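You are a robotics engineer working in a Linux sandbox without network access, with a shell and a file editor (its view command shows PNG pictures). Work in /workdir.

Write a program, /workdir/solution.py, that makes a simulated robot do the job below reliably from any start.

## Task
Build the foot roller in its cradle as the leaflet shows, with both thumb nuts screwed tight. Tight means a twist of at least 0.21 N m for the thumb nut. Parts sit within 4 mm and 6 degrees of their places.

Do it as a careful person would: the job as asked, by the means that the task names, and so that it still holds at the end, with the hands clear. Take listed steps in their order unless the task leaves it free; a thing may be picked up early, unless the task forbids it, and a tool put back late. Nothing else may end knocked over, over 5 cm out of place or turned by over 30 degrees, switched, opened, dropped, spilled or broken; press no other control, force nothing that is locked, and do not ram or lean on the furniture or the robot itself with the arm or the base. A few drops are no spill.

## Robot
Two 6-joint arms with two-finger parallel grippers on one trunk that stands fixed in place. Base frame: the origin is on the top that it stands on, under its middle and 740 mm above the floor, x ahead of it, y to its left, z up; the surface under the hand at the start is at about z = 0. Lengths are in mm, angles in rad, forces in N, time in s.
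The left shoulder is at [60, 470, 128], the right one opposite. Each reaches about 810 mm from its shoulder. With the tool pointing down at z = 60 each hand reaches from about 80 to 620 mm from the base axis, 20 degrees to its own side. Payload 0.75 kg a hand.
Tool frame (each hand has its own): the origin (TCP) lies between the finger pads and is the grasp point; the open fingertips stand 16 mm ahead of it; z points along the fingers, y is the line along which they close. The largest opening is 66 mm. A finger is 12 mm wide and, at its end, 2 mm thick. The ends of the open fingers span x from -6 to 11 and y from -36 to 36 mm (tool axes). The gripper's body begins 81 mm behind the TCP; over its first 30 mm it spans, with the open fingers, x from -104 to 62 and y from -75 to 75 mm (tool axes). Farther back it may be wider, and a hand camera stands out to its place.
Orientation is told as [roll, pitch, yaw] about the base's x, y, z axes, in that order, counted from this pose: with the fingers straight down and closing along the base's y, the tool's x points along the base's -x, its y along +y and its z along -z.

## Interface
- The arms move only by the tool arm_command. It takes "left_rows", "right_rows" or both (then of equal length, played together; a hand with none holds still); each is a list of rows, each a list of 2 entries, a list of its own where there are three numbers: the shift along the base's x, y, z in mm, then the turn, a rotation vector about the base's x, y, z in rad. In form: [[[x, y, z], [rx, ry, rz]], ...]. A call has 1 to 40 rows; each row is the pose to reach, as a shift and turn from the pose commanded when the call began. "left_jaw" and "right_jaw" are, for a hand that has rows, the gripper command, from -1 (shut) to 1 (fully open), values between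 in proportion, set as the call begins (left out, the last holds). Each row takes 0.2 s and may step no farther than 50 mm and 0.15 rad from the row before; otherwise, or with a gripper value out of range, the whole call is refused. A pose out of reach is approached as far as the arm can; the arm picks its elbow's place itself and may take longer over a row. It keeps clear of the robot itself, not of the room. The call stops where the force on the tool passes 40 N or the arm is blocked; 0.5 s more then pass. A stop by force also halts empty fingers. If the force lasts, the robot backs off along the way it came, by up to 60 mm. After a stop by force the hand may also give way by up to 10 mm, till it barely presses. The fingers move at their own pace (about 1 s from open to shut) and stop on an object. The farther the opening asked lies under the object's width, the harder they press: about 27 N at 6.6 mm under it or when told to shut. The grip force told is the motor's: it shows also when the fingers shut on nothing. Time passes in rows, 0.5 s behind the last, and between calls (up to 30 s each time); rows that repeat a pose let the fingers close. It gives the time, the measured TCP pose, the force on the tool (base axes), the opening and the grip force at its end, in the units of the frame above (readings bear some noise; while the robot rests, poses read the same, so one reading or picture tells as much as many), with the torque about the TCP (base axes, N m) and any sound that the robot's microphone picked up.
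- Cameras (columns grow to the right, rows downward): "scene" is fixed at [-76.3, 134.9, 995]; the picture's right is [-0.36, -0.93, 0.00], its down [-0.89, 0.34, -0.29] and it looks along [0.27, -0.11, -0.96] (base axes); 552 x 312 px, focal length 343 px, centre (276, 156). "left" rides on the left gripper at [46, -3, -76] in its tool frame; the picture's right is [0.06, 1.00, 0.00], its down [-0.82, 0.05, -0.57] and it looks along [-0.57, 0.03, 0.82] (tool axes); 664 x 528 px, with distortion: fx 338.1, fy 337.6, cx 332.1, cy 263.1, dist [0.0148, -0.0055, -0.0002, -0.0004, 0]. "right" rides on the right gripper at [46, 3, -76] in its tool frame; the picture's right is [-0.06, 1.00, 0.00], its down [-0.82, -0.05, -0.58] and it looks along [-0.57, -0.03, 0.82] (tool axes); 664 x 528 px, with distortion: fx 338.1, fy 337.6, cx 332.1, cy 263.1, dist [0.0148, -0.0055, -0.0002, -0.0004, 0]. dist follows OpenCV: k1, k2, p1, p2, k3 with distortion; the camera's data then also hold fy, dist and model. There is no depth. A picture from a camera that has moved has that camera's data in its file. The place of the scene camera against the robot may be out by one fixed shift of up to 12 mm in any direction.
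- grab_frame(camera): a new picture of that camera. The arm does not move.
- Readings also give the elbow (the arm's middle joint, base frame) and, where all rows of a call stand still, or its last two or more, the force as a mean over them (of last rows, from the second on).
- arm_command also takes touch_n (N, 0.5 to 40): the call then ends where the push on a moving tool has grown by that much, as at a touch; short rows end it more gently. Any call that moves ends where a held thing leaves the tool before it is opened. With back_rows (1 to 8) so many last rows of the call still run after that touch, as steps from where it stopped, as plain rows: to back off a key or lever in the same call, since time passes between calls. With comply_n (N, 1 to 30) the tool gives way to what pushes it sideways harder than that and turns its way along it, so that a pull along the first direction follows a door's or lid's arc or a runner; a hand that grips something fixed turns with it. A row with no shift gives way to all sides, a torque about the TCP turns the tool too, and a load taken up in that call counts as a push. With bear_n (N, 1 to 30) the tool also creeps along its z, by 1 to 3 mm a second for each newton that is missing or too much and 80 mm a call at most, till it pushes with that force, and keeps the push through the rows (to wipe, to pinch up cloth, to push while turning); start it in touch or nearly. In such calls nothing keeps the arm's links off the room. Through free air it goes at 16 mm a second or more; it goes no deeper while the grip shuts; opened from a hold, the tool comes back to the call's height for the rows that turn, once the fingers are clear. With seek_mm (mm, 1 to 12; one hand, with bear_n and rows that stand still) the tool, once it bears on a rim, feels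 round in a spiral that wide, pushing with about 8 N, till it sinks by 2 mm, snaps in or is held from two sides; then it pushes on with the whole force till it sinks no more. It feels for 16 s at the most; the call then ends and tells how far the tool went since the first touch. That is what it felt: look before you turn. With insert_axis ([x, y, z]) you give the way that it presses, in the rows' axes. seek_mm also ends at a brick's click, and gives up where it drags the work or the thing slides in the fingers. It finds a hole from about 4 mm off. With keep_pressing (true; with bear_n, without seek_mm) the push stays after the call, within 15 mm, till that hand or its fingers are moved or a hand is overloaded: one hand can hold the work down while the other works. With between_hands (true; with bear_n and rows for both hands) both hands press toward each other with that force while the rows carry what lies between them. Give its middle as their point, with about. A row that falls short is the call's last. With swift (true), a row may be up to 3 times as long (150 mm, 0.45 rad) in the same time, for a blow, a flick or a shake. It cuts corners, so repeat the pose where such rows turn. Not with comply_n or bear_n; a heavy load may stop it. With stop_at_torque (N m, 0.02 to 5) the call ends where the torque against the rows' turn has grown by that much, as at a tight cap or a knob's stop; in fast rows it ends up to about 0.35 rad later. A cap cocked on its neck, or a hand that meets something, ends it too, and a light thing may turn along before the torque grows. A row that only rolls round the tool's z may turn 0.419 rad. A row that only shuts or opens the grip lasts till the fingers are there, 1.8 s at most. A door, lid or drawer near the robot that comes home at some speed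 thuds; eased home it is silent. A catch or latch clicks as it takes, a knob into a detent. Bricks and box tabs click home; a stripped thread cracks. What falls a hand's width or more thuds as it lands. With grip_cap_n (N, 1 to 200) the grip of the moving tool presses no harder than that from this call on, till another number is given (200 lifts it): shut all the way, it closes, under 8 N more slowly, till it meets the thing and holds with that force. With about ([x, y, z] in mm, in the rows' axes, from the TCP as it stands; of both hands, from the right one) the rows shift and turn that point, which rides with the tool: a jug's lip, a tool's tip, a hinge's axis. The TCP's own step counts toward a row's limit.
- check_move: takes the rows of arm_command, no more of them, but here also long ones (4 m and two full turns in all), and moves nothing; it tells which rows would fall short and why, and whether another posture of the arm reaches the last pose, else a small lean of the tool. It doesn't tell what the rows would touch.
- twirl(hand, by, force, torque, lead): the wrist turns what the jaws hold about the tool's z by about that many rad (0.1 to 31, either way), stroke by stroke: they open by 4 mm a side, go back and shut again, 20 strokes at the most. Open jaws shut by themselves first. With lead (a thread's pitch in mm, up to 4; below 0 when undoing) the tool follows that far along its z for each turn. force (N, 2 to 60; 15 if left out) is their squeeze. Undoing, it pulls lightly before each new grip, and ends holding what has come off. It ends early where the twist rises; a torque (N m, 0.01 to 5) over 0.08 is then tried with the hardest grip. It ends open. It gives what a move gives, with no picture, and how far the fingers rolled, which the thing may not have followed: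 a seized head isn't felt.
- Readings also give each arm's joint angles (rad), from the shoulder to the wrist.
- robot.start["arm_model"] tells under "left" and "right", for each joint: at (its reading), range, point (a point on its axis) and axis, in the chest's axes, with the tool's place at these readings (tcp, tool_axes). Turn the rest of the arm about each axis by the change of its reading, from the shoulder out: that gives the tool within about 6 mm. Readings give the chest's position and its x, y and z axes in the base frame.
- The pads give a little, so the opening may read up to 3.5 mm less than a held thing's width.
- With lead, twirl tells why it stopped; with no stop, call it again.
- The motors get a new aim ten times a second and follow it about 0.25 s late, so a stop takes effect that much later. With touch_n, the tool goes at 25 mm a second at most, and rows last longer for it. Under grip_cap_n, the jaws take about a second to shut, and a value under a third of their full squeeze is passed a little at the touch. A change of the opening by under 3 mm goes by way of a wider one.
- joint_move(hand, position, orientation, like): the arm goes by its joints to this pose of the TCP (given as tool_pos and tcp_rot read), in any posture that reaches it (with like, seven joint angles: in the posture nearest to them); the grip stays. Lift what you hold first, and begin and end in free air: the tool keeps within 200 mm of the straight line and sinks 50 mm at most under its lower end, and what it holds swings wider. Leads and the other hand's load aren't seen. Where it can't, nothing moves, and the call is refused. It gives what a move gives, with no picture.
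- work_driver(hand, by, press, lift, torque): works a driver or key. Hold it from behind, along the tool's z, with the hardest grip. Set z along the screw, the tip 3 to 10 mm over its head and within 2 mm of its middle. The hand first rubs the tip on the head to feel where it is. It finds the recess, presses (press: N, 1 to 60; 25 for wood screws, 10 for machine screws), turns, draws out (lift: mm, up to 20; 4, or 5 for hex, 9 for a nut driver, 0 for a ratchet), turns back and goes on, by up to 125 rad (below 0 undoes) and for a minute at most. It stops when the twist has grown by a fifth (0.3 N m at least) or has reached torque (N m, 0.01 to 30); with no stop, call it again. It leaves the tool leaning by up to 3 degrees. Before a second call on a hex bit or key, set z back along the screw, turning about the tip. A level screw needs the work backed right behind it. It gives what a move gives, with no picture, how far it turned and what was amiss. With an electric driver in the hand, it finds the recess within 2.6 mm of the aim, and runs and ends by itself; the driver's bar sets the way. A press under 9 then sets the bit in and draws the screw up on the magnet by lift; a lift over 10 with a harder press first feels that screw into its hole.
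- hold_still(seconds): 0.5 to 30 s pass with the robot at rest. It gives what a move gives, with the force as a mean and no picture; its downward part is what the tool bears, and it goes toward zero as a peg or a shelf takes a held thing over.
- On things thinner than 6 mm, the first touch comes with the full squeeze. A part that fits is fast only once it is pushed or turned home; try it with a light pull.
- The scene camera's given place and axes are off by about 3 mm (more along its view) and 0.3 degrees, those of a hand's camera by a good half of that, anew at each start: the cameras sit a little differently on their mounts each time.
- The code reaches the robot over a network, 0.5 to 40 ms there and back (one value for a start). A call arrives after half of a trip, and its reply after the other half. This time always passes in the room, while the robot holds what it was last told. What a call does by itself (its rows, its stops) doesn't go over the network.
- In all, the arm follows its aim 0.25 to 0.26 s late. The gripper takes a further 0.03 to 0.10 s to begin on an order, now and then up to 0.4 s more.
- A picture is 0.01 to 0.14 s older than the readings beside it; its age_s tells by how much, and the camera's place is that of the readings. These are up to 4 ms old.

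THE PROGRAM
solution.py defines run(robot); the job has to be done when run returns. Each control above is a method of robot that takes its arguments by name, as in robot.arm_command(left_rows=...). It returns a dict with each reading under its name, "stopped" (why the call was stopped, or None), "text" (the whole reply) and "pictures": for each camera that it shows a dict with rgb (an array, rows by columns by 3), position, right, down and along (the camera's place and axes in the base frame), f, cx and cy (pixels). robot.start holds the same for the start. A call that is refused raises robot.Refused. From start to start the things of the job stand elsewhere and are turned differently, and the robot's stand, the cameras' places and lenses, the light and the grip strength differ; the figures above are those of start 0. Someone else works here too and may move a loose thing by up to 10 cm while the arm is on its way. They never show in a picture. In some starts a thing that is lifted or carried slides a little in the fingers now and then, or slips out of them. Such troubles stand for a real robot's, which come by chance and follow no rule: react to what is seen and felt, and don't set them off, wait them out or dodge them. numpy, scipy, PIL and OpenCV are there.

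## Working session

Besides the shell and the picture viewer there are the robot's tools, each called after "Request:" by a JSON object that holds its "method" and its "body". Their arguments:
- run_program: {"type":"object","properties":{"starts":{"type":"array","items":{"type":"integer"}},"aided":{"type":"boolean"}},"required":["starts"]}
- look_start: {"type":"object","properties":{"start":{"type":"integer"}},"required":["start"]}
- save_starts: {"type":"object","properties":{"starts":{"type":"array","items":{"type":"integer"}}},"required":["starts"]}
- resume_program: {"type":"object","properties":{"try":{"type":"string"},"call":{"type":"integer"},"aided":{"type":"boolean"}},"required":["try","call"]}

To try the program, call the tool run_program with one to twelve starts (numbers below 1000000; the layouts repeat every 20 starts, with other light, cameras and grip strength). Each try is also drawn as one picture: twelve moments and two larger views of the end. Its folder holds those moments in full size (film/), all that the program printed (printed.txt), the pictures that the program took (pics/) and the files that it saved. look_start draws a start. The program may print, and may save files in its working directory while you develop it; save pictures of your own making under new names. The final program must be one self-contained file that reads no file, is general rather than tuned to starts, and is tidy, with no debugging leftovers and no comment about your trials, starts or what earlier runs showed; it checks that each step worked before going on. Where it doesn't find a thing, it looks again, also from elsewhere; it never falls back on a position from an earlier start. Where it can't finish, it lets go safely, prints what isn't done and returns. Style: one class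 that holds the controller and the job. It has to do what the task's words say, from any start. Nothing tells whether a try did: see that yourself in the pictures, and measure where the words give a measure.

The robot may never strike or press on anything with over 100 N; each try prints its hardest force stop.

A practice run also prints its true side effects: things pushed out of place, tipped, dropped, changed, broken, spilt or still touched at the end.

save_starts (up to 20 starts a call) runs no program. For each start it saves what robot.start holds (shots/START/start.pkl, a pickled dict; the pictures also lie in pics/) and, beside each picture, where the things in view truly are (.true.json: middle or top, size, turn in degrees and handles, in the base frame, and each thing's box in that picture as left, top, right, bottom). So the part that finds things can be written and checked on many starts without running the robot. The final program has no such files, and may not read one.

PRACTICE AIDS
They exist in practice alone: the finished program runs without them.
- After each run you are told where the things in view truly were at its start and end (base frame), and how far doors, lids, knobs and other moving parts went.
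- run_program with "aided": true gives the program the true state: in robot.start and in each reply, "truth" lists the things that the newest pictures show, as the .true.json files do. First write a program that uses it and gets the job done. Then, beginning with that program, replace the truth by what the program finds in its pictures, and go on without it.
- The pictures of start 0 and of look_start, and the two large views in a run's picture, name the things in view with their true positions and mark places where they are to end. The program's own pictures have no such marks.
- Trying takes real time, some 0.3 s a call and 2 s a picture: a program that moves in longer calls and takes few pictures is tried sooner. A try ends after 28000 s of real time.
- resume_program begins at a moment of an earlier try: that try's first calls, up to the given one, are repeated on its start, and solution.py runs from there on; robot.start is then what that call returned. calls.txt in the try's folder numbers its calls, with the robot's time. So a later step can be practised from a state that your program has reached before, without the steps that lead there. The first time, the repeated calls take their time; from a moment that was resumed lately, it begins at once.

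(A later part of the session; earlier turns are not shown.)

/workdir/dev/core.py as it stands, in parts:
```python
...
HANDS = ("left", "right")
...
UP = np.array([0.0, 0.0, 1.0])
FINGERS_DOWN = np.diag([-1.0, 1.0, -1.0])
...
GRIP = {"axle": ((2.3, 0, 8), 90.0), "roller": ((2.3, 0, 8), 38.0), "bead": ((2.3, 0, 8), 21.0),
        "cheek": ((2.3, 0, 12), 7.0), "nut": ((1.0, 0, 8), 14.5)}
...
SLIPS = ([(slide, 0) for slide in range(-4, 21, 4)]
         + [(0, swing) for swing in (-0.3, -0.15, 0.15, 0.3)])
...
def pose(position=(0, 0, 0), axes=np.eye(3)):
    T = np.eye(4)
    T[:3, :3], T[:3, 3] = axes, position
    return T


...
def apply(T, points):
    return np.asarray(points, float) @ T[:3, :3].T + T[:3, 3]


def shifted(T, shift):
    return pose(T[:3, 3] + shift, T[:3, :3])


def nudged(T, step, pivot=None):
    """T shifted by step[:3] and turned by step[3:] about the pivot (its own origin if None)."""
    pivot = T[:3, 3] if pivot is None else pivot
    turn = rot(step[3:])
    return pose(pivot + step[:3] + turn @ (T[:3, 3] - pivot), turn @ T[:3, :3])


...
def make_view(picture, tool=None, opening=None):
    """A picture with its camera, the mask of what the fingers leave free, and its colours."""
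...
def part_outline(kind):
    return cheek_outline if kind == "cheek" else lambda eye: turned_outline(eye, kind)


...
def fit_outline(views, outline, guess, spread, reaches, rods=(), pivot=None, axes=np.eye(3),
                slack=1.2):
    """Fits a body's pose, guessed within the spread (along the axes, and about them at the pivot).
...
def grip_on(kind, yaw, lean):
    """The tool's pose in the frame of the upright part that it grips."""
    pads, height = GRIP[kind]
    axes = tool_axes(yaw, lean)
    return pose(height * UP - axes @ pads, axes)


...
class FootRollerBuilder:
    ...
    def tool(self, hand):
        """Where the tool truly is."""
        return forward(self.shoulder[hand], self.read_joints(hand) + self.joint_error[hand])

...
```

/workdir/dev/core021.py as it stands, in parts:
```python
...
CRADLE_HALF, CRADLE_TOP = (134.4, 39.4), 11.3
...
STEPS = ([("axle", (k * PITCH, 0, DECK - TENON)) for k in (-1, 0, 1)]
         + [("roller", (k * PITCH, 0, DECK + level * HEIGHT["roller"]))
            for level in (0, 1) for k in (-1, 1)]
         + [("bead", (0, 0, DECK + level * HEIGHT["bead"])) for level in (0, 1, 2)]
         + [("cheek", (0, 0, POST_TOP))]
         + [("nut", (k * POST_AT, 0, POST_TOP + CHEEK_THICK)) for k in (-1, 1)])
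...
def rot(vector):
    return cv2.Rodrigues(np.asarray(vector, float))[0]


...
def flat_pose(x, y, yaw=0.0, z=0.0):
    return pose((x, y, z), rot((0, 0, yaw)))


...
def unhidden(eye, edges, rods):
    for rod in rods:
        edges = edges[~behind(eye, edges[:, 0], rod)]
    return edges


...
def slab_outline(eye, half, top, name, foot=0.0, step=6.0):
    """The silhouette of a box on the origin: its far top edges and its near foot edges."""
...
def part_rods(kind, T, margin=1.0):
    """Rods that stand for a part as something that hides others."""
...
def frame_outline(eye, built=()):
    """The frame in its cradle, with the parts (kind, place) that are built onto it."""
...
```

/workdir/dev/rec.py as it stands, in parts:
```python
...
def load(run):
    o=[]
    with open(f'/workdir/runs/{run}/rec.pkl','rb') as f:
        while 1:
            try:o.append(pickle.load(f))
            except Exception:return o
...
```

```bash
cd /workdir/dev; cat > nuts.py <<'E'
import re,glob,sys
for pre in sys.argv[1:]:
  for f in sorted(glob.glob(f'/workdir/runs/{pre}*/log.txt')):
    on=False
    for l in open(f):
        if 'PLAN' in l:on=' nut ' in l
        if on and (' sunk ' in l or 'SETBACK' in l):print(f.split('/')[3][:3]+f.split('start')[1][:2],re.sub(r'\s+',' ',l)[:150])
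E
python nuts.py 016 017 019
```

```text
0162/ [338 554] SETBACK RuntimeError('the held thing left the tool') 
0162/ [436 685] SETBACK RuntimeError('the nut is not where it was') 
0162/ [534 788] SETBACK LookupError('no nut is found within reach') 
0162/ [633 901] SETBACK LookupError('no nut is found within reach') 
0162/ [734 1021] SETBACK LookupError('no nut is found within reach') 
0162/ [836 1141] SETBACK LookupError('no nut is found within reach') 
0162/ [937 1261] SETBACK LookupError('no nut is found within reach') 
01621 [348 509] SETBACK RuntimeError('the held thing left the tool') 
01621 [382 556] sunk [0. 0.] [ 0.81 -1.07 -3.2 ] 0.02 10.07 ([280.0, -53.0, 156.0], -56.0, 0, [146.0, 167.0]) 
01621 [425 608] sunk [0. 0.] [-0.1 -0.35 -3.38] 0.02 6.30 ([280.0, 114.0, 157.0], -131.0, 0, [146.0, 167.0]) 
0164/ [449 670] SETBACK RuntimeError('the held thing left the tool') 
0164/ [517 793] sunk [0. 0.] [-0.84 -0.76 -3.36] 0.02 10.16 ([281.0, -52.0, 157.0], -166.0, 0, [146.0, 167.0]) 
0164/ [537 817] sunk [0. 0.] [ 1.25 -0.66 -2.32] 0.02 6.96 ([281.0, 114.0, 158.0], -3.0, 2, [146.0, 169.0]) 
0165/ [368 564] SETBACK RuntimeError('the held thing left the tool') 
0165/ [446 711] sunk [0. 0.] [ 0.29 -1.28 -2.16] 0.02 10.20 ([280.0, -53.0, 156.0], 18.0, 0, [146.0, 167.0]) 
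0165/ [492 763] sunk [0. 0.] [-0.38 -0.35 -2.23] 0.03 6.88 ([280.0, 113.0, 157.0], -37.0, 0, [146.0, 167.0]) 
0166/ [412 582] SETBACK RuntimeError('the held thing left the tool') 
0166/ [446 629] sunk [0. 0.] [-0.48 0.34 -3.52] 0.02 6.21 ([330.0, -103.0, 157.0], 49.0, 0, [146.0, 167.0]) 
0166/ [474 661] SETBACK RuntimeError('the nut is not where it was') 
0166/ [496 703] SETBACK RuntimeError('the nut is not where it was') 
0166/ [519 746] SETBACK RuntimeError('the nut is not where it was') 
0166/ [538 789] SETBACK RuntimeError('the nut is not where it was') 
0166/ [558 833] SETBACK RuntimeError('the nut is not where it was') 
0166/ [580 878] SETBACK RuntimeError('the nut is not where it was') 
0166/ [604 923] SETBACK RuntimeError('the nut is not where it was') 
0166/ [628 965] SETBACK RuntimeError('the nut is not where it was') 
01740 [368 496] sunk [0. 0.] [-0.89 0.29 -3.12] 0.02 7.00 ([281.0, -52.0, 158.0], 52.0, 3, [147.0, 170.0]) 
01740 [475 682] sunk [0. 0.] [ 0.04 0.09 -3.32] 0.02 6.54 ([282.0, 113.0, 157.0], 80.0, 1, [146.0, 168.0]) 
01741 [448 582] sunk [0. 0.] [ 0.51 0.09 -1.89] 0.01 13.14 ([281.0, -52.0, 157.0], -60.0, 0, [146.0, 167.0]) 
01741 [457 588] sunk [-0.5 0. ] [ 0.39 -0.64 -1.85] 0.02 13.28 ([282.0, -53.0, 157.0], -63.0, 1, [146.0, 167.0]) 
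01741 [466 595] sunk [-0.5 0.25] [-0.78 0.4 -1.97] 0.02 15.50 ([281.0, -53.0, 157.0], -63.0, 0, [146.0, 167.0]) 
01741 [475 602] sunk [-0.75 -0.5 ] [-0.73 0.11 -1.84] 0.03 13.47 ([281.0, -53.0, 157.0], -62.0, 0, [146.0, 167.0]) 
01741 [484 608] sunk [0.5 1. ] [-1.58 0.85 -1.69] 0.03 13.68 ([281.0, -53.0, 157.0], -69.0, 0, [146.0, 167.0]) 
01741 [491 614] sunk [0.5 1. ] [ 1.68 1.42 -2.17] 0.02 7.70 ([280.0, -53.0, 156.0], -78.0, 0, [146.0, 167.0]) 
01741 [595 797] sunk [0. 0.] [ 0.84 0.83 -2.66] 0.03 12.03 ([280.0, 113.0, 156.0], -131.0, 0, [146.0, 167.0]) 
01742 [361 485] sunk [0. 0.] [-1.2 -0. -3.53] 0.02 6.58 ([331.0, -102.0, 157.0], -69.0, 1, [146.0, 168.0]) 
01742 [465 664] sunk [0. 0.] [ 0.24 -1.44 -1.14] 0.02 16.40 ([333.0, 63.0, 159.0], 81.0, 1, [148.0, 170.0]) 
01742 [471 668] sunk [0. 0.] [-0.52 0.46 -3.66] 0.02 9.59 ([331.0, 63.0, 157.0], 81.0, 1, [146.0, 167.0]) 
01743 [345 485] sunk [0. 0.] [ 0.21 0.29 -3.22] 0.02 4.97 ([181.0, -153.0, 157.0], 20.0, 1, [146.0, 167.0]) 
01743 [431 643] sunk [0. 0.] [-0.47 0.03 -2.69] 0.02 7.37 ([181.0, 13.0, 157.0], 20.0, 0, [146.0, 167.0]) 
01744 [398 521] sunk [0. 0.] [-0.96 0.75 -3.71] 0.03 6.70 ([282.0, -53.0, 157.0], -40.0, 1, [146.0, 167.0]) 
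01744 [488 675] sunk [0. 0.] [ 0.44 -0.27 -2.49] 0.02 6.90 ([281.0, 113.0, 157.0], -3.0, 1, [146.0, 167.0]) 
01746 [374 495] SETBACK RuntimeError('the nut is not where it was') 
01746 [402 539] sunk [0. 0.] [-0.49 -0.84 -4.08] 0.02 5.85 ([331.0, -102.0, 157.0], -125.0, 0, [146.0, 167.0]) 
01746 [513 720] sunk [0. 0.] [-0.88 0.35 -3.28] 0.01 10.03 ([331.0, 63.0, 157.0], -62.0, 1, [146.0, 167.0]) 
01747 [357 480] sunk [0. 0.] [ 0.12 0.55 -2.4 ] 0.02 7.63 ([280.0, -53.0, 158.0], 49.0, 2, [146.0, 169.0]) 
01747 [477 669] sunk [0. 0.] [ 0.57 0.66 -3.46] 0.03 6.10 ([281.0, 113.0, 157.0], 107.0, 1, [146.0, 167.0]) 
01748 [384 529] sunk [0. 0.] [ 0.02 -0.3 -3.54] 0.02 6.69 ([281.0, -53.0, 157.0], -44.0, 0, [146.0, 167.0]) 
01748 [492 706] sunk [0. 0.] [ 0.74 0.18 -2.65] 0.03 6.61 ([281.0, 112.0, 157.0], 167.0, 1, [146.0, 168.0]) 
01749 [371 496] sunk [0. 0.] [-0.67 1.29 -3.05] 0.02 7.49 ([281.0, -52.0, 157.0], -48.0, 1, [146.0, 168.0]) 
01749 [488 695] sunk [0. 0.] [ 0.09 0.89 -3.42] 0.03 9.23 ([281.0, 113.0, 157.0], -96.0, 1, [146.0, 167.0]) 
01750 [355 489] sunk [0. 0.] [ 1.02 -0.3 -3.35] 0.01 6.48 ([331.0, -103.0, 157.0], 154.0, 0, [146.0, 167.0]) 
01750 [465 674] sunk [0. 0.] [-0.76 0.3 -2.65] 0.01 11.02 ([331.0, 63.0, 157.0], 166.0, 0, [146.0, 167.0]) 
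01751 [379 532] sunk [0. 0.] [-1.3 0.31 -3.54] 0.03 6.56 ([281.0, -53.0, 157.0], 98.0, 1, [146.0, 167.0]) 
01751 [481 707] sunk [0. 0.] [ 0.51 -0.1 -3.08] 0.04 9.31 ([281.0, 113.0, 157.0], -102.0, 0, [146.0, 167.0]) 
01956 [387 491] sunk [0. 0.] [-0.4 -0.61 -3.77] 0.02 5.76 ([330.0, -103.0, 157.0], 78.0, 0, [146.0, 167.0]) 
01956 [504 687] sunk [0. 0.] [-1.16 0.28 -1.34] 0.01 14.73 ([330.0, 63.0, 156.0], 71.0, 0, [146.0, 167.0]) 
01956 [516 696] sunk [0.25 0. ] [ 0.19 0.92 -1.24] 0.02 14.73 ([330.0, 64.0, 156.0], 75.0, 0, [146.0, 167.0]) 
01956 [528 705] sunk [ 0.25 -0.25] [-0.19 0.27 -1.15] 0.01 15.01 ([330.0, 63.0, 156.0], 75.0, 0, [146.0, 167.0]) 
01956 [541 715] sunk [ 0.25 -0.75] [-0.66 -0.09 -1.47] 0.02 14.21 ([330.0, 63.0, 156.0], 75.0, 0, [146.0, 167.0]) 
```

```bash
cd /workdir/dev; cat > nuts2.py <<'E'
import re,glob,sys
kind=sys.argv[1]
for pre in sys.argv[2:]:
  for f in sorted(glob.glob(f'/workdir/runs/{pre}*/log.txt')):
    on=False
    for l in open(f):
        if 'PLAN' in l:on=f' {kind} ' in l
        if on and (' held ' in l):
            print(f.split('/')[3][:3]+f.split('start')[1][:2],re.sub(r'\s+',' ',l.split('] [')[0]).replace(',','')[:150]);on=False
E
python nuts2.py nut 017 019 020; cat t42.py
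```

```text
01740 [362 491] held [22 22] 0.81 [ 0.77 0.64 0.63 -0.06 -0.24 -0.03
01740 [450 650] held [26 26] 1.00 [ 0.55 0.69 0.51 -0.05 -4.22 -0.04
01740 [470 678] held [25 25] 0.93 [ 0.3 -0.16 -0.51 0.04 -5.54 -0. 
01741 [441 575] held [25 25] 0.96 [ 0.42 0.65 -0.96 -0.04 -2.07 -0.01
01741 [567 763] held [26 26] 1.00 [ 0.9 0.68 3.28 -0.14 4.7 -0.03
01741 [587 790] held [27 27] 1.00 [ 0.63 -0.18 -0.74 0.07 -6. 0.01
01742 [357 481] held [23 24] 0.88 [ 0.31 0.72 0.57 -0.04 -0.55 -0. 
01742 [441 633] held [22 23] 0.85 [ 0.64 0.77 -0.73 0.07 -21.08 0.04
01742 [458 657] held [26 26] 1.00 [ 2.11 0.15 0.12 0.06 -4.44 -0.02
01743 [338 478] held [22 22] 0.81 [ 0.06 0.39 0.33 -0.1 -1.46 -0.06
01743 [424 637] held [27 27] 1.00 [ 0.65 0.32 0.58 -0.01 -2.75 -0.03
01744 [394 517] held [25 25] 0.96 [ 0.19 0.34 0.06 -0.01 -0.23 -0.02
01744 [483 670] held [26 26] 1.00 [ 0.24 -0.3 0.06 0.12 -5.69 -0.01
01746 [398 535] held [25 25] 0.93 [-0.19 -0.04 0.71 0.03 0.38 0. 
01746 [481 684] held [26 26] 1.00 [ 0.09 -0.06 0.15 0.03 -3.58 0. 
01746 [500 710] held [25 25] 0.96 [ 0.44 -0.07 -0.46 0.03 -2.66 0. 
01747 [350 474] held [26 26] 1.00 [-1.63 -0.28 -0.23 -0.03 -3.74 0.01
01747 [446 633] held [25 25] 1.00 [-0.57 -0.41 0.34 0.07 -3.89 0.01
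01747 [462 657] held [25 25] 1.00 [-0.13 -0.08 -0.47 0.07 -6.8 0. 
01748 [381 526] held [24 24] 0.89 [-1.4 0.32 0.16 0.01 -1.52 -0.02
01748 [469 676] held [26 27] 1.00 [ 0.71 0.25 0.43 -0.05 -0.23 -0.02
01748 [487 702] held [26 26] 1.00 [ 0.72 0.33 -0.62 0.03 -5.76 -0.02
01749 [366 491] held [25 25] 0.93 [ 0.12 0.56 0.65 -0.07 -1.86 -0.05
01749 [463 662] held [28 28] 1.00 [ 1.14 0.6 0.33 -0.06 -4.06 -0.03
01749 [483 690] held [27 27] 0.93 [ 0.3 -0.26 -0.46 0.09 -7.7 -0.02
01750 [347 482] held [25 24] 0.93 [-1.01 -0.56 0.63 -0.06 -0.44 0.06
01750 [436 640] held [25 24] 0.96 [-0.75 -0.63 0.21 0.02 -1.72 0.04
01750 [455 666] held [27 27] 1.00 [ 0.23 0.2 0.64 -0.01 -1.72 -0. 
01751 [369 524] held [27 27] 1.00 [ 1.3 0.54 0.35 -0.09 4.55 -0.03
01751 [460 684] held [24 24] 1.00 [-0.04 0.45 0.17 -0.08 4.46 -0.03
01751 [476 702] held [24 24] 0.96 [-0.55 0.28 -0.12 0.11 -6.37 -0.04
01956 [383 487] held [88 88 88 46 55 56 48 91 88 85 80] 0.88 [-0.02 0.55 0.19 -0.08 -2.58 -0.03
01956 [477 655] held [100 100 100 100 46 40 19 96 100 100 57] 1.00 [ 0.95 0.55 -0.15 -0.11 -11.14 -0.01
01956 [494 679] held [100 100 100 51 50 47 23 100 100 100 75] 1.00 [-0.33 -0.12 -0.25 0. -8.67 -0. 
02056 [386 541] held [85 85 85 89 65 62 57 84 90 79 72] 0.86 [ 0.91 0.45 0.28 -0.08 0.2 0.01
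02056 [474 702] held [100 100 100 100 51 14 20 100 100 100 63] 1.00 [-0.19 0.53 0.28 -0.18 -8.5 0.04
02056 [495 729] held [100 100 100 50 48 48 47 100 100 100 80] 1.00 [ 0.55 -0.17 -0.38 0.04 -3.43 0.02
02063 [357 489] held [92 92 92 58 60 56 18 87 92 92 84] 0.92 [ 0.31 -0.25 0.12 0. -2.63 0.02
02063 [461 669] held [96 96 100 51 62 17 19 95 96 92 96] 0.96 [-0.53 -0.19 -0.32 -0.02 -0.89 -0. 
02064 [369 495] held [88 85 85 51 61 50 24 87 84 88 81] 0.85 [ 0.29 -0.09 0.17 0.02 0.32 0. 
02064 [462 656] held [100 100 96 100 51 44 41 100 96 96 80] 1.00 [ 0.01 0.1 0.15 0.17 -3.43 0. 
02066 [357 480] held [88 88 88 58 50 67 23 88 88 85 85] 0.89 [-0.31 -0.15 0.74 -0.02 1.1 -0.01
02066 [466 658] held [100 100 100 96 44 40 32 100 100 100 71] 1.00 [ 0.2 -0.25 -1.03 0.03 -5.13 -0.01
02067 [382 491] held [85 85 85 85 62 60 51 84 68 86 75] 0.86 [ 0.88 0.47 0.35 -0.11 1.55 -0. 
02067 [470 644] held [100 100 95 95 95 40 34 100 100 96 100] 1.00 [ 0.39 0.4 0.32 0.01 1.06 -0.03
02067 [490 671] held [96 96 96 100 50 48 40 100 100 100 79] 0.96 [ 0.87 -0.22 -0.51 0.07 -8.63 0.01
02068 [434 615] held [88 88 85 61 61 58 18 91 92 85 75] 0.89 [ 0.43 0.19 -0.38 -0.09 -2.54 0.01
02068 [561 804] held [93 96 96 93 52 50 55 100 100 100 96] 0.97 [0.49 0.16 0.61 0.1 1.06 0.01
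02068 [580 831] held [100 100 100 100 46 43 16 100 100 100 80] 1.00 [ 0.54 0.03 -0.51 0.02 -10.14 -0. 
02069 [327 446] held [88 88 88 84 66 64 64 88 80 84 80] 0.88 [ 0.38 0.65 0.78 -0.05 -0.91 -0.03
02069 [426 604] held [100 100 100 100 44 46 48 100 96 100 100] 1.00 [ 0.77 0.78 0.17 -0.09 -2.87 -0.1 
02069 [445 630] held [100 100 100 50 45 41 41 100 96 100 77] 1.00 [-0.33 0.34 -0.69 -0.06 -6.67 -0. 
02070 [380 526] held [89 89 89 56 61 62 31 81 88 86 85] 0.89 [-0.16 0.01 0.72 -0.04 2.7 -0. 
02070 [482 689] held [100 100 100 100 51 43 39 96 96 96 92] 1.00 [ 0.84 0.05 0.38 0.01 -0.44 -0. 
02070 [520 750] held [100 100 100 100 48 45 39 95 100 96 77] 1.00 [ 0.14 0.07 -0.21 0.09 -4.81 -0. 
02071 [359 502] held [82 85 82 70 64 18 20 76 72 82 75] 0.86 [-0.45 -0.97 0.24 0.13 1.2 -0.02
02071 [463 683] held [100 100 100 100 64 58 38 100 100 96 100] 1.00 [ 0.25 0.36 0.42 -0.11 3.14 -0.03
02071 [480 702] held [96 96 96 92 46 22 21 95 92 96 78] 0.96 [-0.08 0.27 -0.08 0.06 -5.63 -0.03
02072 [396 521] held [92 92 92 55 72 60 59 91 92 92 96] 0.93 [ 0.84 0.31 0.02 -0.14 -0.1 -0.02
02072 [477 593] held [92 92 92 55 64 63 26 95 92 92 80] 0.92 [ 0.73 0.29 -0.35 -0.1 -6.7 0. 
02072 [576 761] held [100 100 100 100 53 45 42 100 100 100 96] 1.00 [ 0.68 0.16 -0.19 0.04 -4.02 -0. 
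02072 [596 788] held [100 100 100 50 13 12 6 100 100 100 80] 1.00 [-0.56 0.27 -0.13 0.1 -2.5 -0. 
02075 [57 115] held [100 100 96 96 48 6 6 95 96 100 92] 1.00 [-1.27 0.08 0.01 -0.09 -4.11 0. 
02075 [400 544] held [92 92 89 89 53 62 17 91 92 92 92] 0.93 [ 0.73 0.63 0.4 0.01 -4.36 -0.04
02075 [489 700] held [96 96 96 96 55 52 31 100 96 96 77] 0.96 [ 0.05 0.06 0.3 0.02 -0.84 0. 
02076 [433 591] held [88 88 88 68 65 56 24 83 88 80 69] 0.88 [ 0.11 0.51 -0.12 -0.01 -4.01 -0.03
02076 [530 764] held [100 100 100 48 3 20 20 96 96 92 57] 1.00 [ -0.02 0.36 -0.73 0.18 -18.91 -0.08
02076 [552 792] held [96 96 96 100 44 42 8 95 100 95 79] 0.96 [-0.49 -0.75 -0.21 0.08 -7.61 0.08
import pickle,glob,sys
from core import *
import core
np.set_printoptions(suppress=True,precision=1,linewidth=220,legacy='1.25')
def data(what,kinds=None):
    for f in sorted(glob.glob('/workdir/dev/held_01[789]*.pkl')):
        for d in pickle.load(open(f,'rb')):
            if d['what']==what and (not kinds or d['kind'] in kinds):
                v=make_view(dict(d['pic'],rgb=cv2.imdecode(d['pic']['rgb'],1)),d['read'],d['opening']);v.tool,v.camera=d['tool'],d['camera']
                fr=d['frame'][:3,3];true=min([(280,30,0),(330,-20,0),(180,-70,0)],key=lambda p:norm(fr-p))
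                d['true']=np.array(d['truth'][0])+fr-true
                yield d,v
if __name__=='__main__':
  for slack in (1.8,3,4.5):
    E=[]
    for d,v in data('held',['bead']):
        pads=apply(v.tool,GRIP[d['kind']][0]);fits=[]
        for slide,swing in [(0,0),(-4,0),(4,0),(8,0),(12,0),(16,0),(20,0),(0,.15),(0,-.15),(0,.3),(0,-.3)]:
            g=nudged(v.tool@d['prior'],np.r_[-slide*UP,swing*v.tool[:3,1]],pads)
            fits.append(fit_outline([v],part_outline(d['kind']),g,(1.2,.7,1.5,.005,.03,.005),(12,8,6,5) ,pivot=pads,axes=v.tool[:3,:3],slack=slack))
        i=int(np.argmax([f.share*(1.08 if j==0 else 1) for j,f in enumerate(fits)]));f=fits[i]
        e=v.tool[:3,:3].T@(apply(f.pose,HEIGHT[d['kind']]/2*UP)-d['true']);E.append(np.r_[e,f.share*100,np.degrees(tilt(f.pose))-d['truth'][2]])
        if i or f.share<.6:print(d['run'][-2:],d['n'],i,[int(f.share*100) for f in fits],e)
    E=np.array(E);print('slack',slack,len(E),np.median(E,0),E.std(0),E[:,3].min())
```

```bash
cd /workdir/dev; python m.py 1.4 2 150,0,664,260 ../runs/021_start73/pics/{673,972}_right.png; cp ../pics/h.png ../pics/h1.png; python m.py 0.42 7 $(ls ../runs/021_start73/pics/{7,80,81,82}*_{left,right}.png | sort) ; cat src/c_room.py; grep -h "held thing left\|not in the fingers" ../runs/01[3457]*/log.txt ../runs/020*/log.txt | head -30
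```

```text
# ---- Keeping clear: obstacles are balls (x, y, z, radius), the hand is a set of boxes

HAND_BALLS = np.array([(0, 0, -20, 50), (0, 40, -95, 50), (0, -40, -95, 50), (-75, 0, -118, 50),
                       (0, 0, -190, 55)], float)
FOREARM_BOXES = np.array([((-42, -42, 0), (42, 42, FOREARM + 30))])


def balls_along(a, b, radius):
    a, b = np.asarray(a, float), np.asarray(b, float)
    places = np.linspace(a, b, int(norm(b - a) / max(radius, 6)) + 2)
    return np.c_[places, np.full(len(places), radius)]


def balls_over(corner, side_a, side_b, step):
    rows = np.linspace(corner, np.add(corner, side_b), int(norm(side_b) / step) + 2)
    places = np.concatenate([np.linspace(row, row + side_a, int(norm(side_a) / step) + 2)
                             for row in rows])
    return np.c_[places, np.full(len(places), 1.0)]


def slab_balls(half, top):
    return balls_over((-half[0], -half[1], top), (2 * half[0], 0, 0), (0, 2 * half[1], 0), 13)


def placed_balls(T, balls):
    return np.c_[apply(T, balls[:, :3]), balls[:, 3]]


def part_balls(kind):
    if kind == "cheek":
        return slab_balls(CHEEK_HALF, CHEEK_THICK)
    if kind == "axle":
        return balls_along(6 * UP, (AXLE_LENGTH - 5) * UP, 6)
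    ring = np.c_[(RADIUS[kind] - 6) * spokes(9), np.full(9, 6)]
    return np.concatenate([ring + (0, 0, z, 0) for z in np.arange(HEIGHT[kind] - 5, 0, -13)])


def frame_balls():
    balls = [slab_balls(CRADLE_HALF, CRADLE_TOP), slab_balls(np.add(CHEEK_HALF, 8), DECK - 3)]
    for x in (-POST_AT, POST_AT):
        balls += [balls_along((x, 0, DECK), (x, 0, POST_TOP - 5), 8.5),
                  balls_along((x, 0, POST_TOP), (x, 0, STUD_TOP - 2), 3.5)]
    return np.concatenate(balls)


def leaflet_balls():
    half, top = LEAFLET_WIDTH / 2, np.array([LEAFLET_LEAN, 0, LEAFLET_HEIGHT])
    props = [balls_along(share * top + (0, y, 0), (195, y, 0), 8)
             for y in (-half, half) for share in (0, 0.25, 0.5, 0.75)]
    return np.concatenate([balls_over((0, -half, 0), (0, LEAFLET_WIDTH, 0), top, 18)] + props)


def mast_balls():
    return np.concatenate([balls_along((0, 0, 10), (0, 0, 55), 50),
                           balls_along((0, 0, 70), (-130, -20, 600), 26)])


def wall_balls():
    corner, height = (BACK_WALL, -SIDE_WALL, 10), (0, 0, 500)
    return np.concatenate([balls_over(corner, (-800, 0, 0), height, 25),
                           balls_over(corner, (0, 1300, 0), height, 25)])


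def hand_boxes(opening):
    """Boxes (low corner, high corner) round the fingers, camera, gripper and wrist."""
    boxes = [((33, -14, -92), (60, 14, -66)), ((-36, -76, -118), (36, 76, -81)),
             ((-116, -34, -146), (-36, 34, -92)), ((-38, -36, -235), (38, 36, -118)),
             ((-20, -36, -81), (20, 36, -70))]
    for z, z_end, wide, thick in ((4, 16, 8, 6), (-10, 4, 12, 11), (-28, -10, 18, 16),
                                  (-45, -28, 24, 20), (-81, -45, 29, 22)):
        for side in (1, -1):
            low, high = sorted((side * opening / 2, side * (opening / 2 + thick)))
            boxes.append(((2.3 - wide, low, z), (2.3 + wide, high, z_end)))
    return np.array(boxes, float)


def part_boxes(kind):
    x, y = CHEEK_HALF if kind == "cheek" else (RADIUS[kind],) * 2
    return np.array([((-x, -y, 0), (x, y, HEIGHT[kind]))])


def clearance(boxes, T, balls):
    """The least distance, up to 40 mm, between boxes in the frame T and the balls."""
    local = (balls[:, :3] - T[:3, 3]) @ T[:3, :3]
    margin = 40 + balls[:, 3:]
    near = ((local > boxes[:, 0].min(0) - margin) & (local < boxes[:, 1].max(0) + margin)).all(1)
    beyond = np.maximum(boxes[:, 0] - local[near, None], local[near, None] - boxes[:, 1])
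    distance = norm(np.maximum(beyond, 0), axis=2) + np.minimum(beyond.max(2), 0)
    return (distance - balls[near, 3:]).min(initial=40.0)


def lowest(boxes, T):
    """The height of the lowest corner of boxes in the frame T."""
    return (boxes * T[2, :3]).min(1).sum(1).min() + T[2, 3]


def middle(part):
    return apply(part.pose, HEIGHT[part.kind] / 2 * UP)


def resting(kind, pitch):
    """The pose of a part that is pitched along x and rests on the table over the origin."""
    T = pose(axes=rot((0, pitch, 0))) @ pose(-HEIGHT[kind] / 2 * UP)
    return shifted(T, -lowest(part_boxes(kind), T) * UP)


def rests(kind):
    """Poses to try for a fallen part whose patch lies along the x axis, as (pose, propped up)."""
    level, quarters = np.pi / 2, np.arange(8 if kind == "nut" else 4) * np.pi / 4
    if kind in ("axle", "cheek"):
        flat, slopes = (level, (0, -0.2, 0.2, -0.4, 0.4)) if kind == "axle" else (0, (0, -0.1, 0.1))
        ways = [(shift, 0, flat, slope) for slope in slopes for shift in (0, -16, 16)]
    else:
        ways = [(0, 0, end, 0) for end in quarters[::4]]
        ways += [(0, yaw, level, slope) for yaw in quarters for slope in (0, -0.2, 0.2)]
    return [(flat_pose(shift, 0, yaw) @ resting(kind, pitch + slope), slope != 0)
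            for shift, yaw, pitch, slope in ways]


def slab_corners(T, half, top):
    return apply(T, [(x * half[0], y * half[1], z) for x in (-1, 1) for y in (-1, 1)
                     for z in (0, top)])


def part_corners(part):
    return slab_corners(part.pose, part_boxes(part.kind)[0, 1], HEIGHT[part.kind])


def grip_on(kind, yaw, lean):
    """The tool's pose in the frame of the upright part that it grips."""
    pads, height = GRIP[kind]
    axes = tool_axes(yaw, lean)
    return pose(height * UP - axes @ pads, axes)


def grip_poses(kind, at, lean):
    """Tool poses that grip a part, leant so far from its axis; with no lean given, by its ends."""
    if lean is None:
        turns = [tool_axes(heading(at[:, 2]) + side * np.pi / 2, swing)
                 for side in (-1, 1) for swing in (0, -0.3, 0.3, -0.6, 0.6)]
        centre = apply(at, HEIGHT[kind] / 2 * UP)
        return [pose(centre - axes @ GRIP[kind][0], axes) for axes in turns]
    step = np.pi if kind == "cheek" or lies(at) else np.pi / 16
    slides = (0, -27, 16) if kind == "axle" and abs(lean) > 1.2 else (0,)
    return [at @ shifted(grip_on(kind, yaw, lean), slide * UP)
            for yaw in np.arange(0, 6.2, step) for slide in slides]


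def ways_to_grip(part, spot):
    """Poses of a part, and leans of the hand, for taking it to a spot (None: to the frame).

    A part is turned up or over by a hand that leans half of the way at either end of the carry.
    """
    if tilt(part.pose) < 0.4:
        leans = TABLE_LEANS if spot is not None else (0.0,) if part.kind == "nut" else LEANS
        return [(part.pose, lean) for lean in leans]
    if spot is None and part.kind != "axle":
        return []
    ends, goal = [part.pose], 0 if spot is None else tilt(spot)
    if part.kind != "nut":
        ends.append(part.pose @ pose(HEIGHT[part.kind] * UP, rot((np.pi, 0, 0))))
    ways = [(at, side * ((tilt(at) + goal) / 2 + more))
            for more in (0, -0.1, 0.1, -0.2, 0.2) for side in (-1, 1) for at in ends]
    if goal and lies(part.pose) and part.kind != "axle":
        ways.append((part.pose, None))
    return ways


def by_ends(grip):
    return abs(grip[2, 1]) > 0.7


def grip_width(kind, grip):
    return HEIGHT[kind] if by_ends(grip) else 2 * RADIUS[kind]


def jaw_gap(kind, grip):
    return min(grip_width(kind, grip) + 20, FULL_OPENING)


def centred(in_tool, kind):
    """A part's pose in the tool frame after the shut pads have squared it between them."""
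    pads, across = apply(in_tool, GRIP[kind][1] * UP), in_tool[:3, 1]
    if by_ends(inv(in_tool)):
        pads, across = apply(in_tool, HEIGHT[kind] / 2 * UP), in_tool[:3, 2]
    elif kind != "cheek":
        across = unit(np.eye(3)[1] - in_tool[1, 2] * in_tool[:3, 2])
    turn = np.cross(across, (0, np.sign(across[1]), 0))
    return nudged(in_tool, np.r_[0, -pads[1], 0, turn], pads)


[115 201] SETBACK the roller is not in the fingers
[461 653] STOPPED stopped in row 5 (right hand): the held thing left the tool; the commanded pose is now the measured one [287.6  -53.97 164.33]
[461 653] SETBACK stopped in row 5 (right hand): the held thing left the tool; the commanded pose is now the measured one
[537 812] SETBACK the nut is not in the fingers
[928 1382] SETBACK the nut is not in the fingers
[1002 1534] SETBACK the nut is not in the fingers
[206 310] STOPPED stopped in row 11 (left hand): the held thing left the tool; the commanded pose is now the measured one [439.95 180.75 196.49]
[206 310] SETBACK stopped in row 11 (left hand): the held thing left the tool; the commanded pose is now the measured one
[305 429] STOPPED stopped in row 10 (right hand): the held thing left the tool; the commanded pose is now the measured one [264.9  -37.46 205.5 ]
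[305 429] SETBACK stopped in row 10 (right hand): the held thing left the tool; the commanded pose is now the measured one
[114 207] SETBACK the cheek is not in the fingers
[103 178] SETBACK the nut is not in the fingers
[119 198] STOPPED stopped in row 6 (right hand): the held thing left the tool; the commanded pose is now the measured one [ 411.84 -278.96  206.83]
[119 198] SETBACK stopped in row 6 (right hand): the held thing left the tool; the commanded pose is now the measured one
[276 394] STOPPED ['stopped in row 9 (right hand): the held thing left the tool; the commanded pose is now the measured one'] [ 266.37 -192.3   204.68]
[276 394] SETBACK RuntimeError('stopped in row 9 (right hand): the held thing left the tool; the commanded pose is now the measured one')
[149 229] STOPPED ['stopped in row 9 (left hand): the held thing left the tool; the commanded pose is now the measured one'] [310.85 307.18 222.3 ]
[149 229] SETBACK RuntimeError('stopped in row 9 (left hand): the held thing left the tool; the commanded pose is now the measured one')
[227 343] STOPPED ['stopped in row 9 (left hand): the held thing left the tool; the commanded pose is now the measured one'] [273.15 156.74 222.49]
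[227 343] SETBACK RuntimeError('stopped in row 9 (left hand): the held thing left the tool; the commanded pose is now the measured one')
[183 266] STOPPED ['stopped in row 9 (right hand): the held thing left the tool; the commanded pose is now the measured one'] [352.5  -61.92  90.37]
[183 266] SETBACK RuntimeError('stopped in row 9 (right hand): the held thing left the tool; the commanded pose is now the measured one')
[239 337] SETBACK RuntimeError('the roller is not in the fingers')ls: cannot access '../runs/021_start73/pics/80*_right.png': No such file or directory
ls: cannot access '../runs/021_start73/pics/82*_left.png': No such file or directory
```

View /workdir/pics/h1.png

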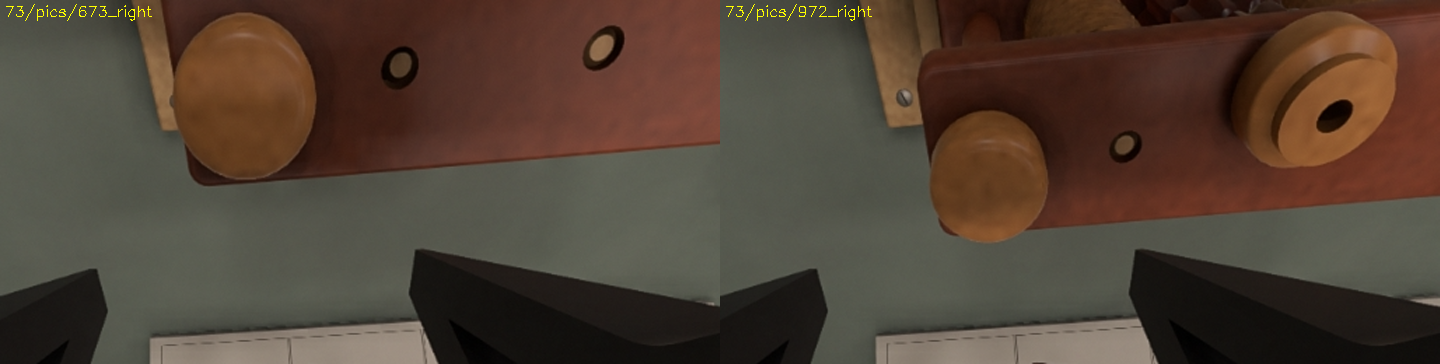

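```bash
cd /workdir/dev; cat > u0.py <<'E'
"""dev: views from unaided runs, with the calibration redone offline"""
import json,glob,os,pickle,sys
from core import *
import core
np.set_printoptions(suppress=True,precision=2,linewidth=220,legacy='1.25')
S0=pickle.load(open(sorted(glob.glob('/workdir/shots/*/start.pkl'))[0],'rb'))
def picture(f):
    d=json.load(open(f[:-4]+'.json'));d['rgb']=cv2.imread(f)[...,::-1];return d
def cam(p):
    return pose(p['position'],Rotation.from_matrix(np.array([p['right'],p['down'],p['along']]).T).as_matrix())
def mount0(h):
    t=pose(S0[h+'_tool_pos'],Rotation.from_euler('xyz',S0[h+'_tcp_rot']).as_matrix()@FINGERS_DOWN)
    return inv(t)@cam(S0['pictures'][h])
M={h:mount0(h) for h in HANDS}
def view(f,opening=66):
    h=f[:-4].split('_')[-1];p=picture(f);t=cam(p)@inv(M[h]);v=make_view(p,t,opening);v.tool=t;v.hand=h;v.read=v.camera
    return v
E
cat > u1.py <<'E'
from u0 import *
R='/workdir/runs/021_start73/pics/'
for n in (370,384,391,396,406,861):
    v=view(R+'%d_right.png'%n,28.5);pads=apply(v.tool,GRIP['nut'][0]);o=[]
    for dx in (-1,0,1):
      o=[]
      for slide,swing in SLIPS:
        g=nudged(v.tool@shifted(inv(grip_on('nut',0,0)),(dx,0,0)),np.r_[-slide*UP,swing*v.tool[:3,1]],pads)
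        f=fit_outline([v],part_outline('nut'),g,(1.2,.7,1.5,.005,.03,.005),(12,8,6,5),(),pads,v.tool[:3,:3],1.8);o.append(int(f.share*100))
      print(n,dx,o)
E
python u1.py
```

```text
370 -1 [92, 88, 88, 85, 61, 58, 62, 95, 92, 100, 84]
370 0 [92, 92, 92, 82, 51, 61, 61, 95, 92, 92, 84]
370 1 [92, 92, 92, 57, 35, 22, 15, 95, 92, 100, 80]
384 -1 [96, 96, 96, 92, 92, 40, 43, 95, 92, 92, 80]
384 0 [96, 96, 96, 88, 51, 43, 44, 95, 92, 92, 80]
384 1 [96, 96, 96, 88, 55, 43, 45, 95, 92, 92, 76]
391 -1 [100, 96, 96, 96, 96, 34, 38, 100, 96, 100, 96]
391 0 [100, 96, 96, 96, 55, 34, 40, 100, 96, 100, 92]
391 1 [100, 96, 96, 96, 55, 32, 34, 100, 96, 100, 88]
396 -1 [96, 96, 96, 96, 96, 45, 40, 100, 96, 100, 92]
396 0 [100, 96, 96, 96, 55, 40, 40, 100, 96, 100, 92]
396 1 [100, 96, 96, 96, 58, 41, 37, 100, 96, 100, 92]
406 -1 [100, 100, 96, 100, 96, 40, 41, 100, 96, 100, 80]
406 0 [100, 100, 100, 100, 51, 41, 44, 100, 96, 100, 76]
406 1 [100, 100, 100, 100, 55, 41, 41, 100, 96, 100, 84]
861 -1 [92, 92, 92, 55, 34, 63, 15, 88, 88, 92, 92]
861 0 [92, 92, 92, 55, 30, 43, 18, 91, 88, 92, 92]
861 1 [92, 92, 92, 30, 29, 40, 18, 91, 88, 92, 88]
```

View /workdir/pics/h.png

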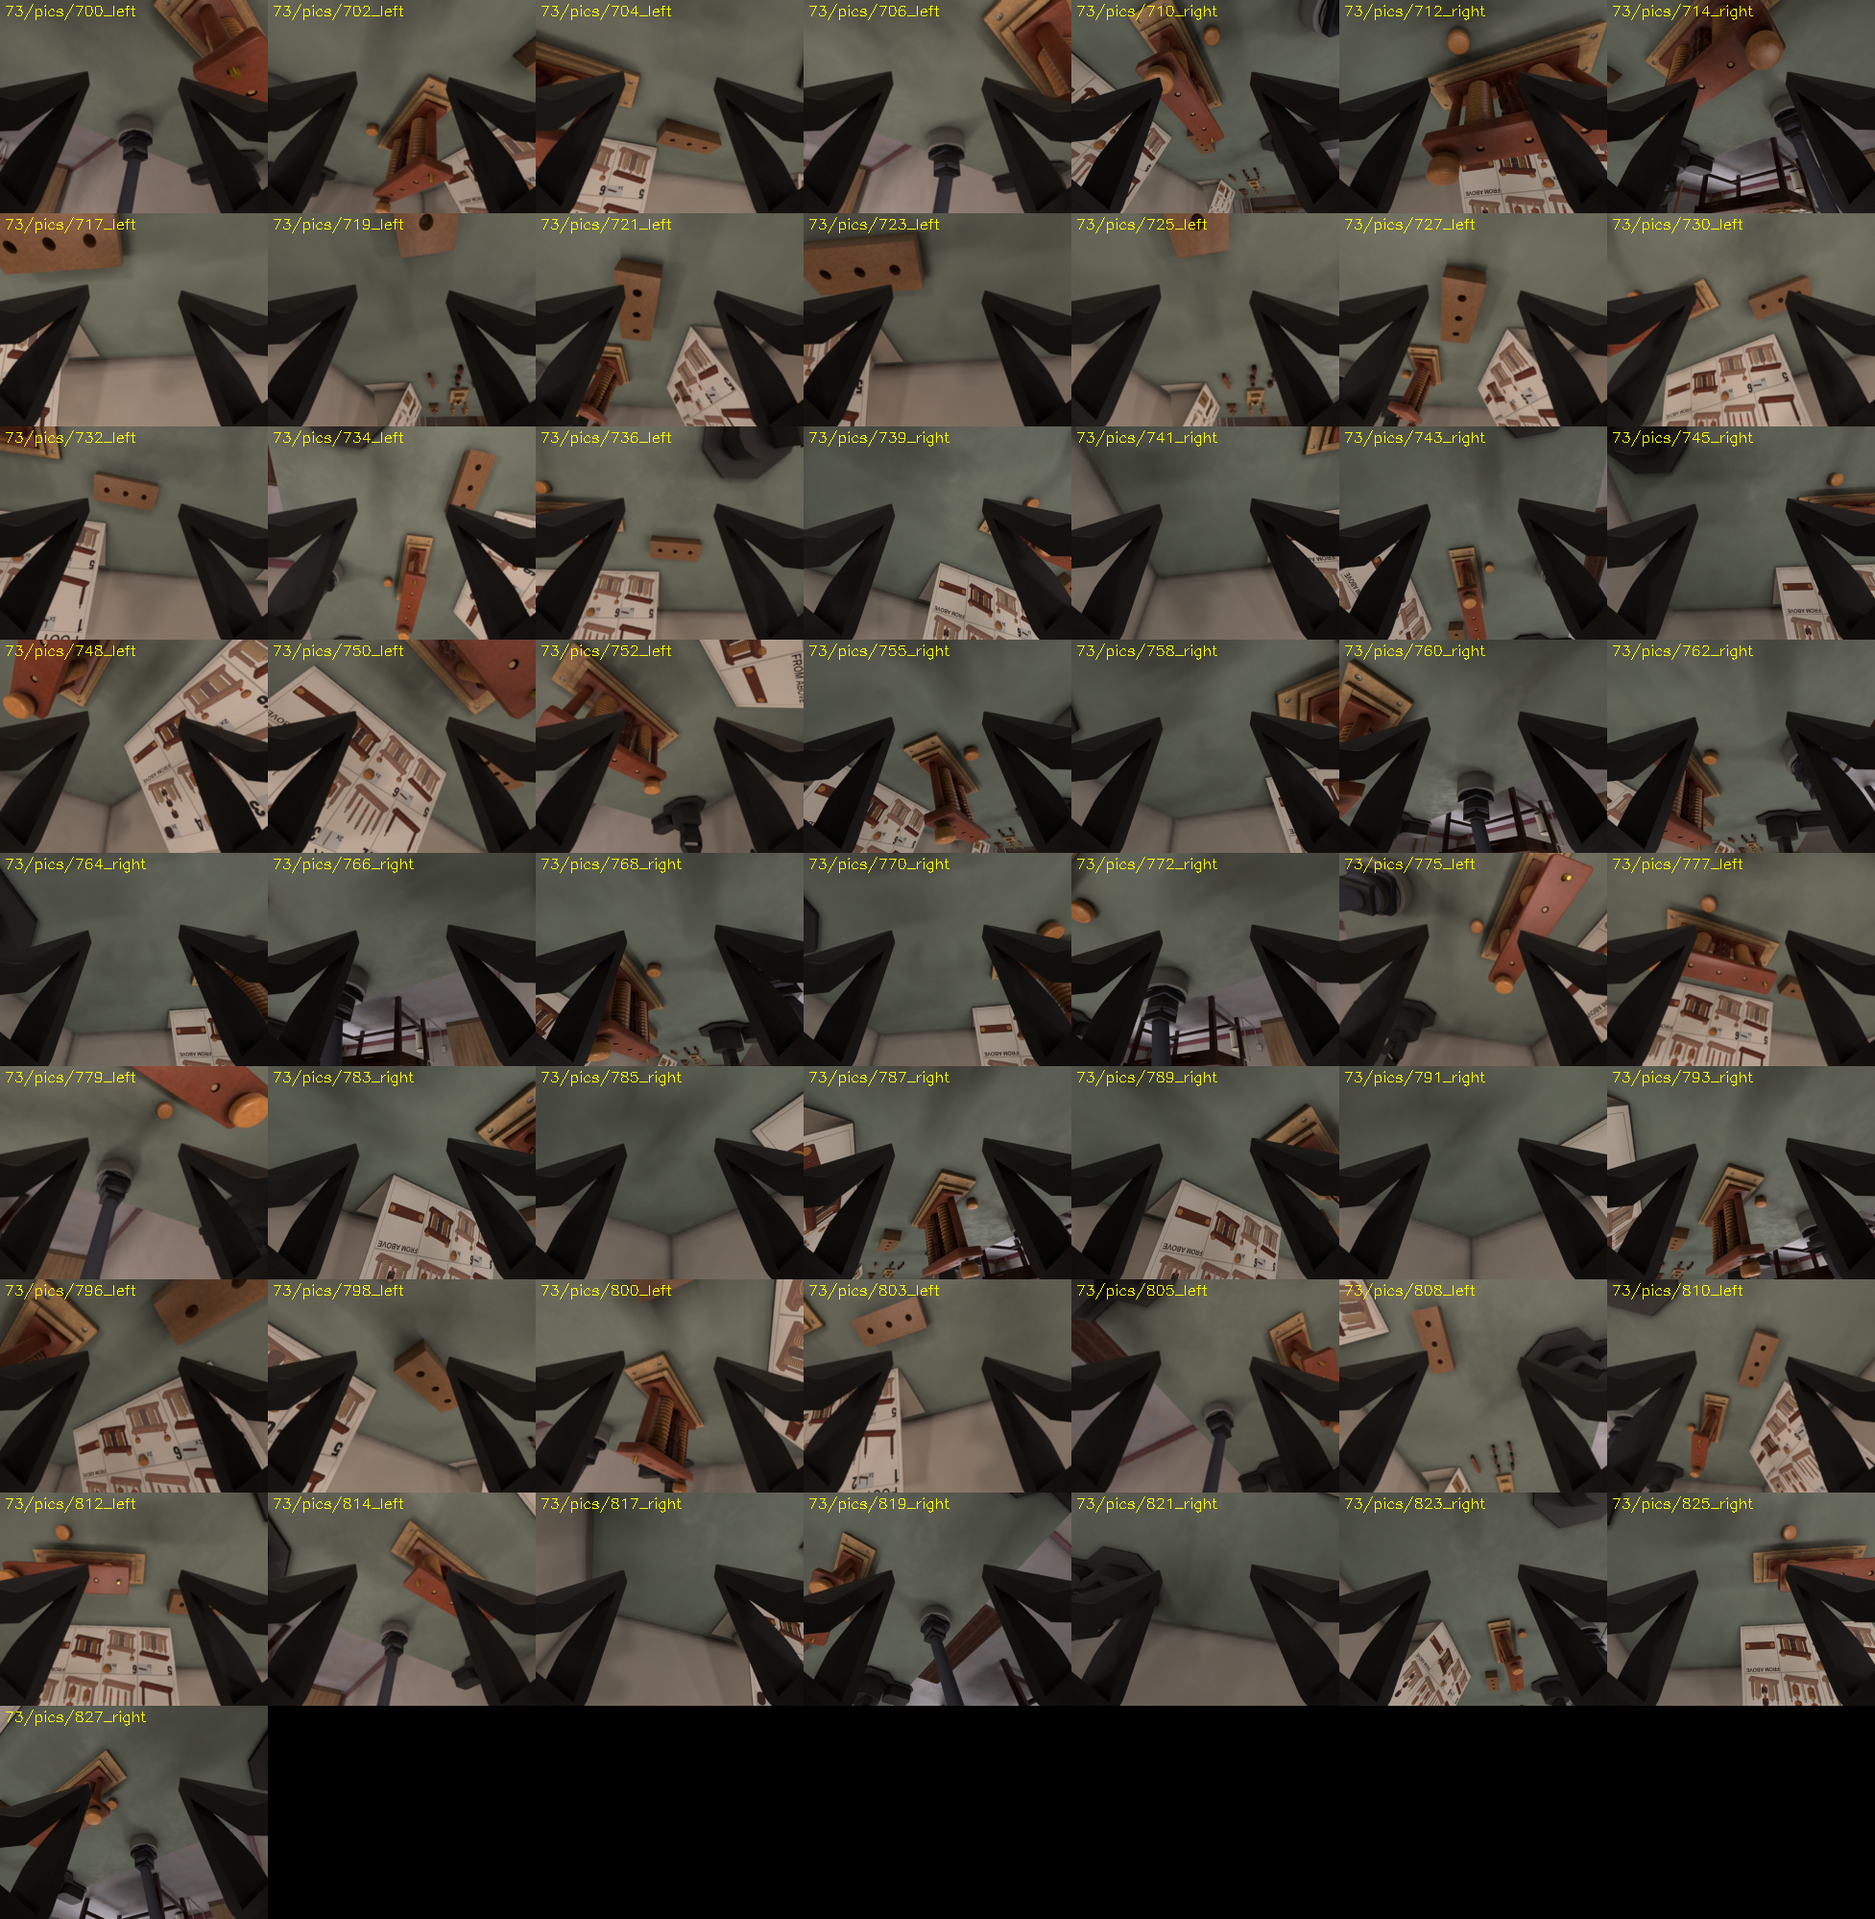

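```bash
cd /workdir/dev; cat > nuts3.py <<'E'
import re,glob,sys,collections,numpy as np
D=collections.defaultdict(list)
for pre in sys.argv[1:]:
  for f in sorted(glob.glob(f'/workdir/runs/{pre}*/log.txt')):
    for l in open(f):
        if 'PLAN' in l:kind=l.split()[3];first=True
        if ' held [' in l:
            s=eval('['+l.split('held [')[1].split(']')[0]+']')
            if len(s)==11:D[kind].append((max(s[7:])-s[1],max(s[:1]+s[2:7])-s[1],s[1],first))
            first=False
for k,v in D.items():
    v=np.array(v);print(k,len(v),'swing margin',np.sort(v[:,0])[-12:],np.median(v[:,0]),'slide margin',np.sort(v[:,1])[-12:],'share',np.sort(v[:,2])[:8])
E
python nuts3.py 019 020
cat > u2.py <<'E'
from u0 import *
# frame tilt against the cradle, picture by picture
R='/workdir/runs/021_start73/pics/'
built=[(k,np.array(p,float)) for k,p in STEPS[:11]]
cr=lambda eye:unhidden(eye,slab_outline(eye,CRADLE_HALF,CRADLE_TOP,'cradle',None),sum((part_rods(k,pose(p),6) for k,p in built),[]))
full=lambda eye:frame_outline(eye,built)
F=flat_pose(280,30,np.pi/2)
for n in ('682_right','684_right','686_right','710_right','743_right','752_left','775_left'):
    v=view(R+n+'.png');best=[]
    for tl in np.arange(-.24,.09,.04):
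        T=pose((0,24 if tl<0 else -24,12))@pose(axes=rot((tl,0,0)))@pose((0,-24 if tl<0 else 24,-12))
        def out(eye):
            e=full(apply(inv(T),eye));e=e[e[:,0,2]>13];e[:,:3]=e[:,:3]@T[:3,:3].T;e[:,0]+=T[:3,3]
            return np.concatenate([e,cr(eye)])
        fits=[fit_outline([v],out,nudged(F,np.r_[0,0,0,a,b,0],v.camera[:3,3]),(10,10,10,.06,.06,.06),(22,14,9,6,4,3),pivot=v.camera[:3,3]) for a in(-.05,0,.05) for b in (-.05,0,.05)]
        best.append(max(int(100*f.share) for f in fits))
    print(n,best)
E
python u2.py
```

```text
axle 39 swing margin [-4 -2 -2  0  0  0  0  2  2  3  3  5] -12.0 slide margin [0 1 2 2 2 2 2 2 2 2 4 4] share [81 85 85 86 86 86 87 87]
roller 66 swing margin [1 1 1 1 2 2 2 2 3 4 5 9] 0.0 slide margin [1 1 1 1 1 1 1 2 2 2 3 5] share [73 85 85 85 87 88 88 89]
bead 48 swing margin [2 2 3 3 3 3 3 3 3 3 4 6] 0.0 slide margin [1 1 2 2 2 2 2 2 3 5 5 6] share [80 83 84 85 86 87 87 87]
cheek 19 swing margin [ 0  0  0  0  0  0  0  0  0  1  1 47] 0.0 slide margin [ 0  0  0  0  0  0  0  1  1  1  2 53] share [44 93 95 95 97 97 97 97]
nut 50 swing margin [4 4 4 4 4 4 4 4 4 5 7 8] 0.0 slide margin [0 0 0 3 4 4 4 4 4 4 4 4] share [85 85 85 85 85 88 88 88]
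682_right [45, 72, 69, 68, 70, 35, 24, 23, 21]
684_right [62, 64, 63, 52, 58, 52, 14, 11, 15]
686_right [63, 61, 60, 60, 54, 55, 44, 45, 72]
710_right [62, 67, 70, 67, 67, 67, 67, 39, 20]
743_right [72, 72, 73, 72, 28, 27, 26, 27, 25]
752_left [58, 58, 61, 60, 59, 59, 59, 58, 45]
775_left [30, 52, 53, 53, 53, 53, 48, 29, 25]
```

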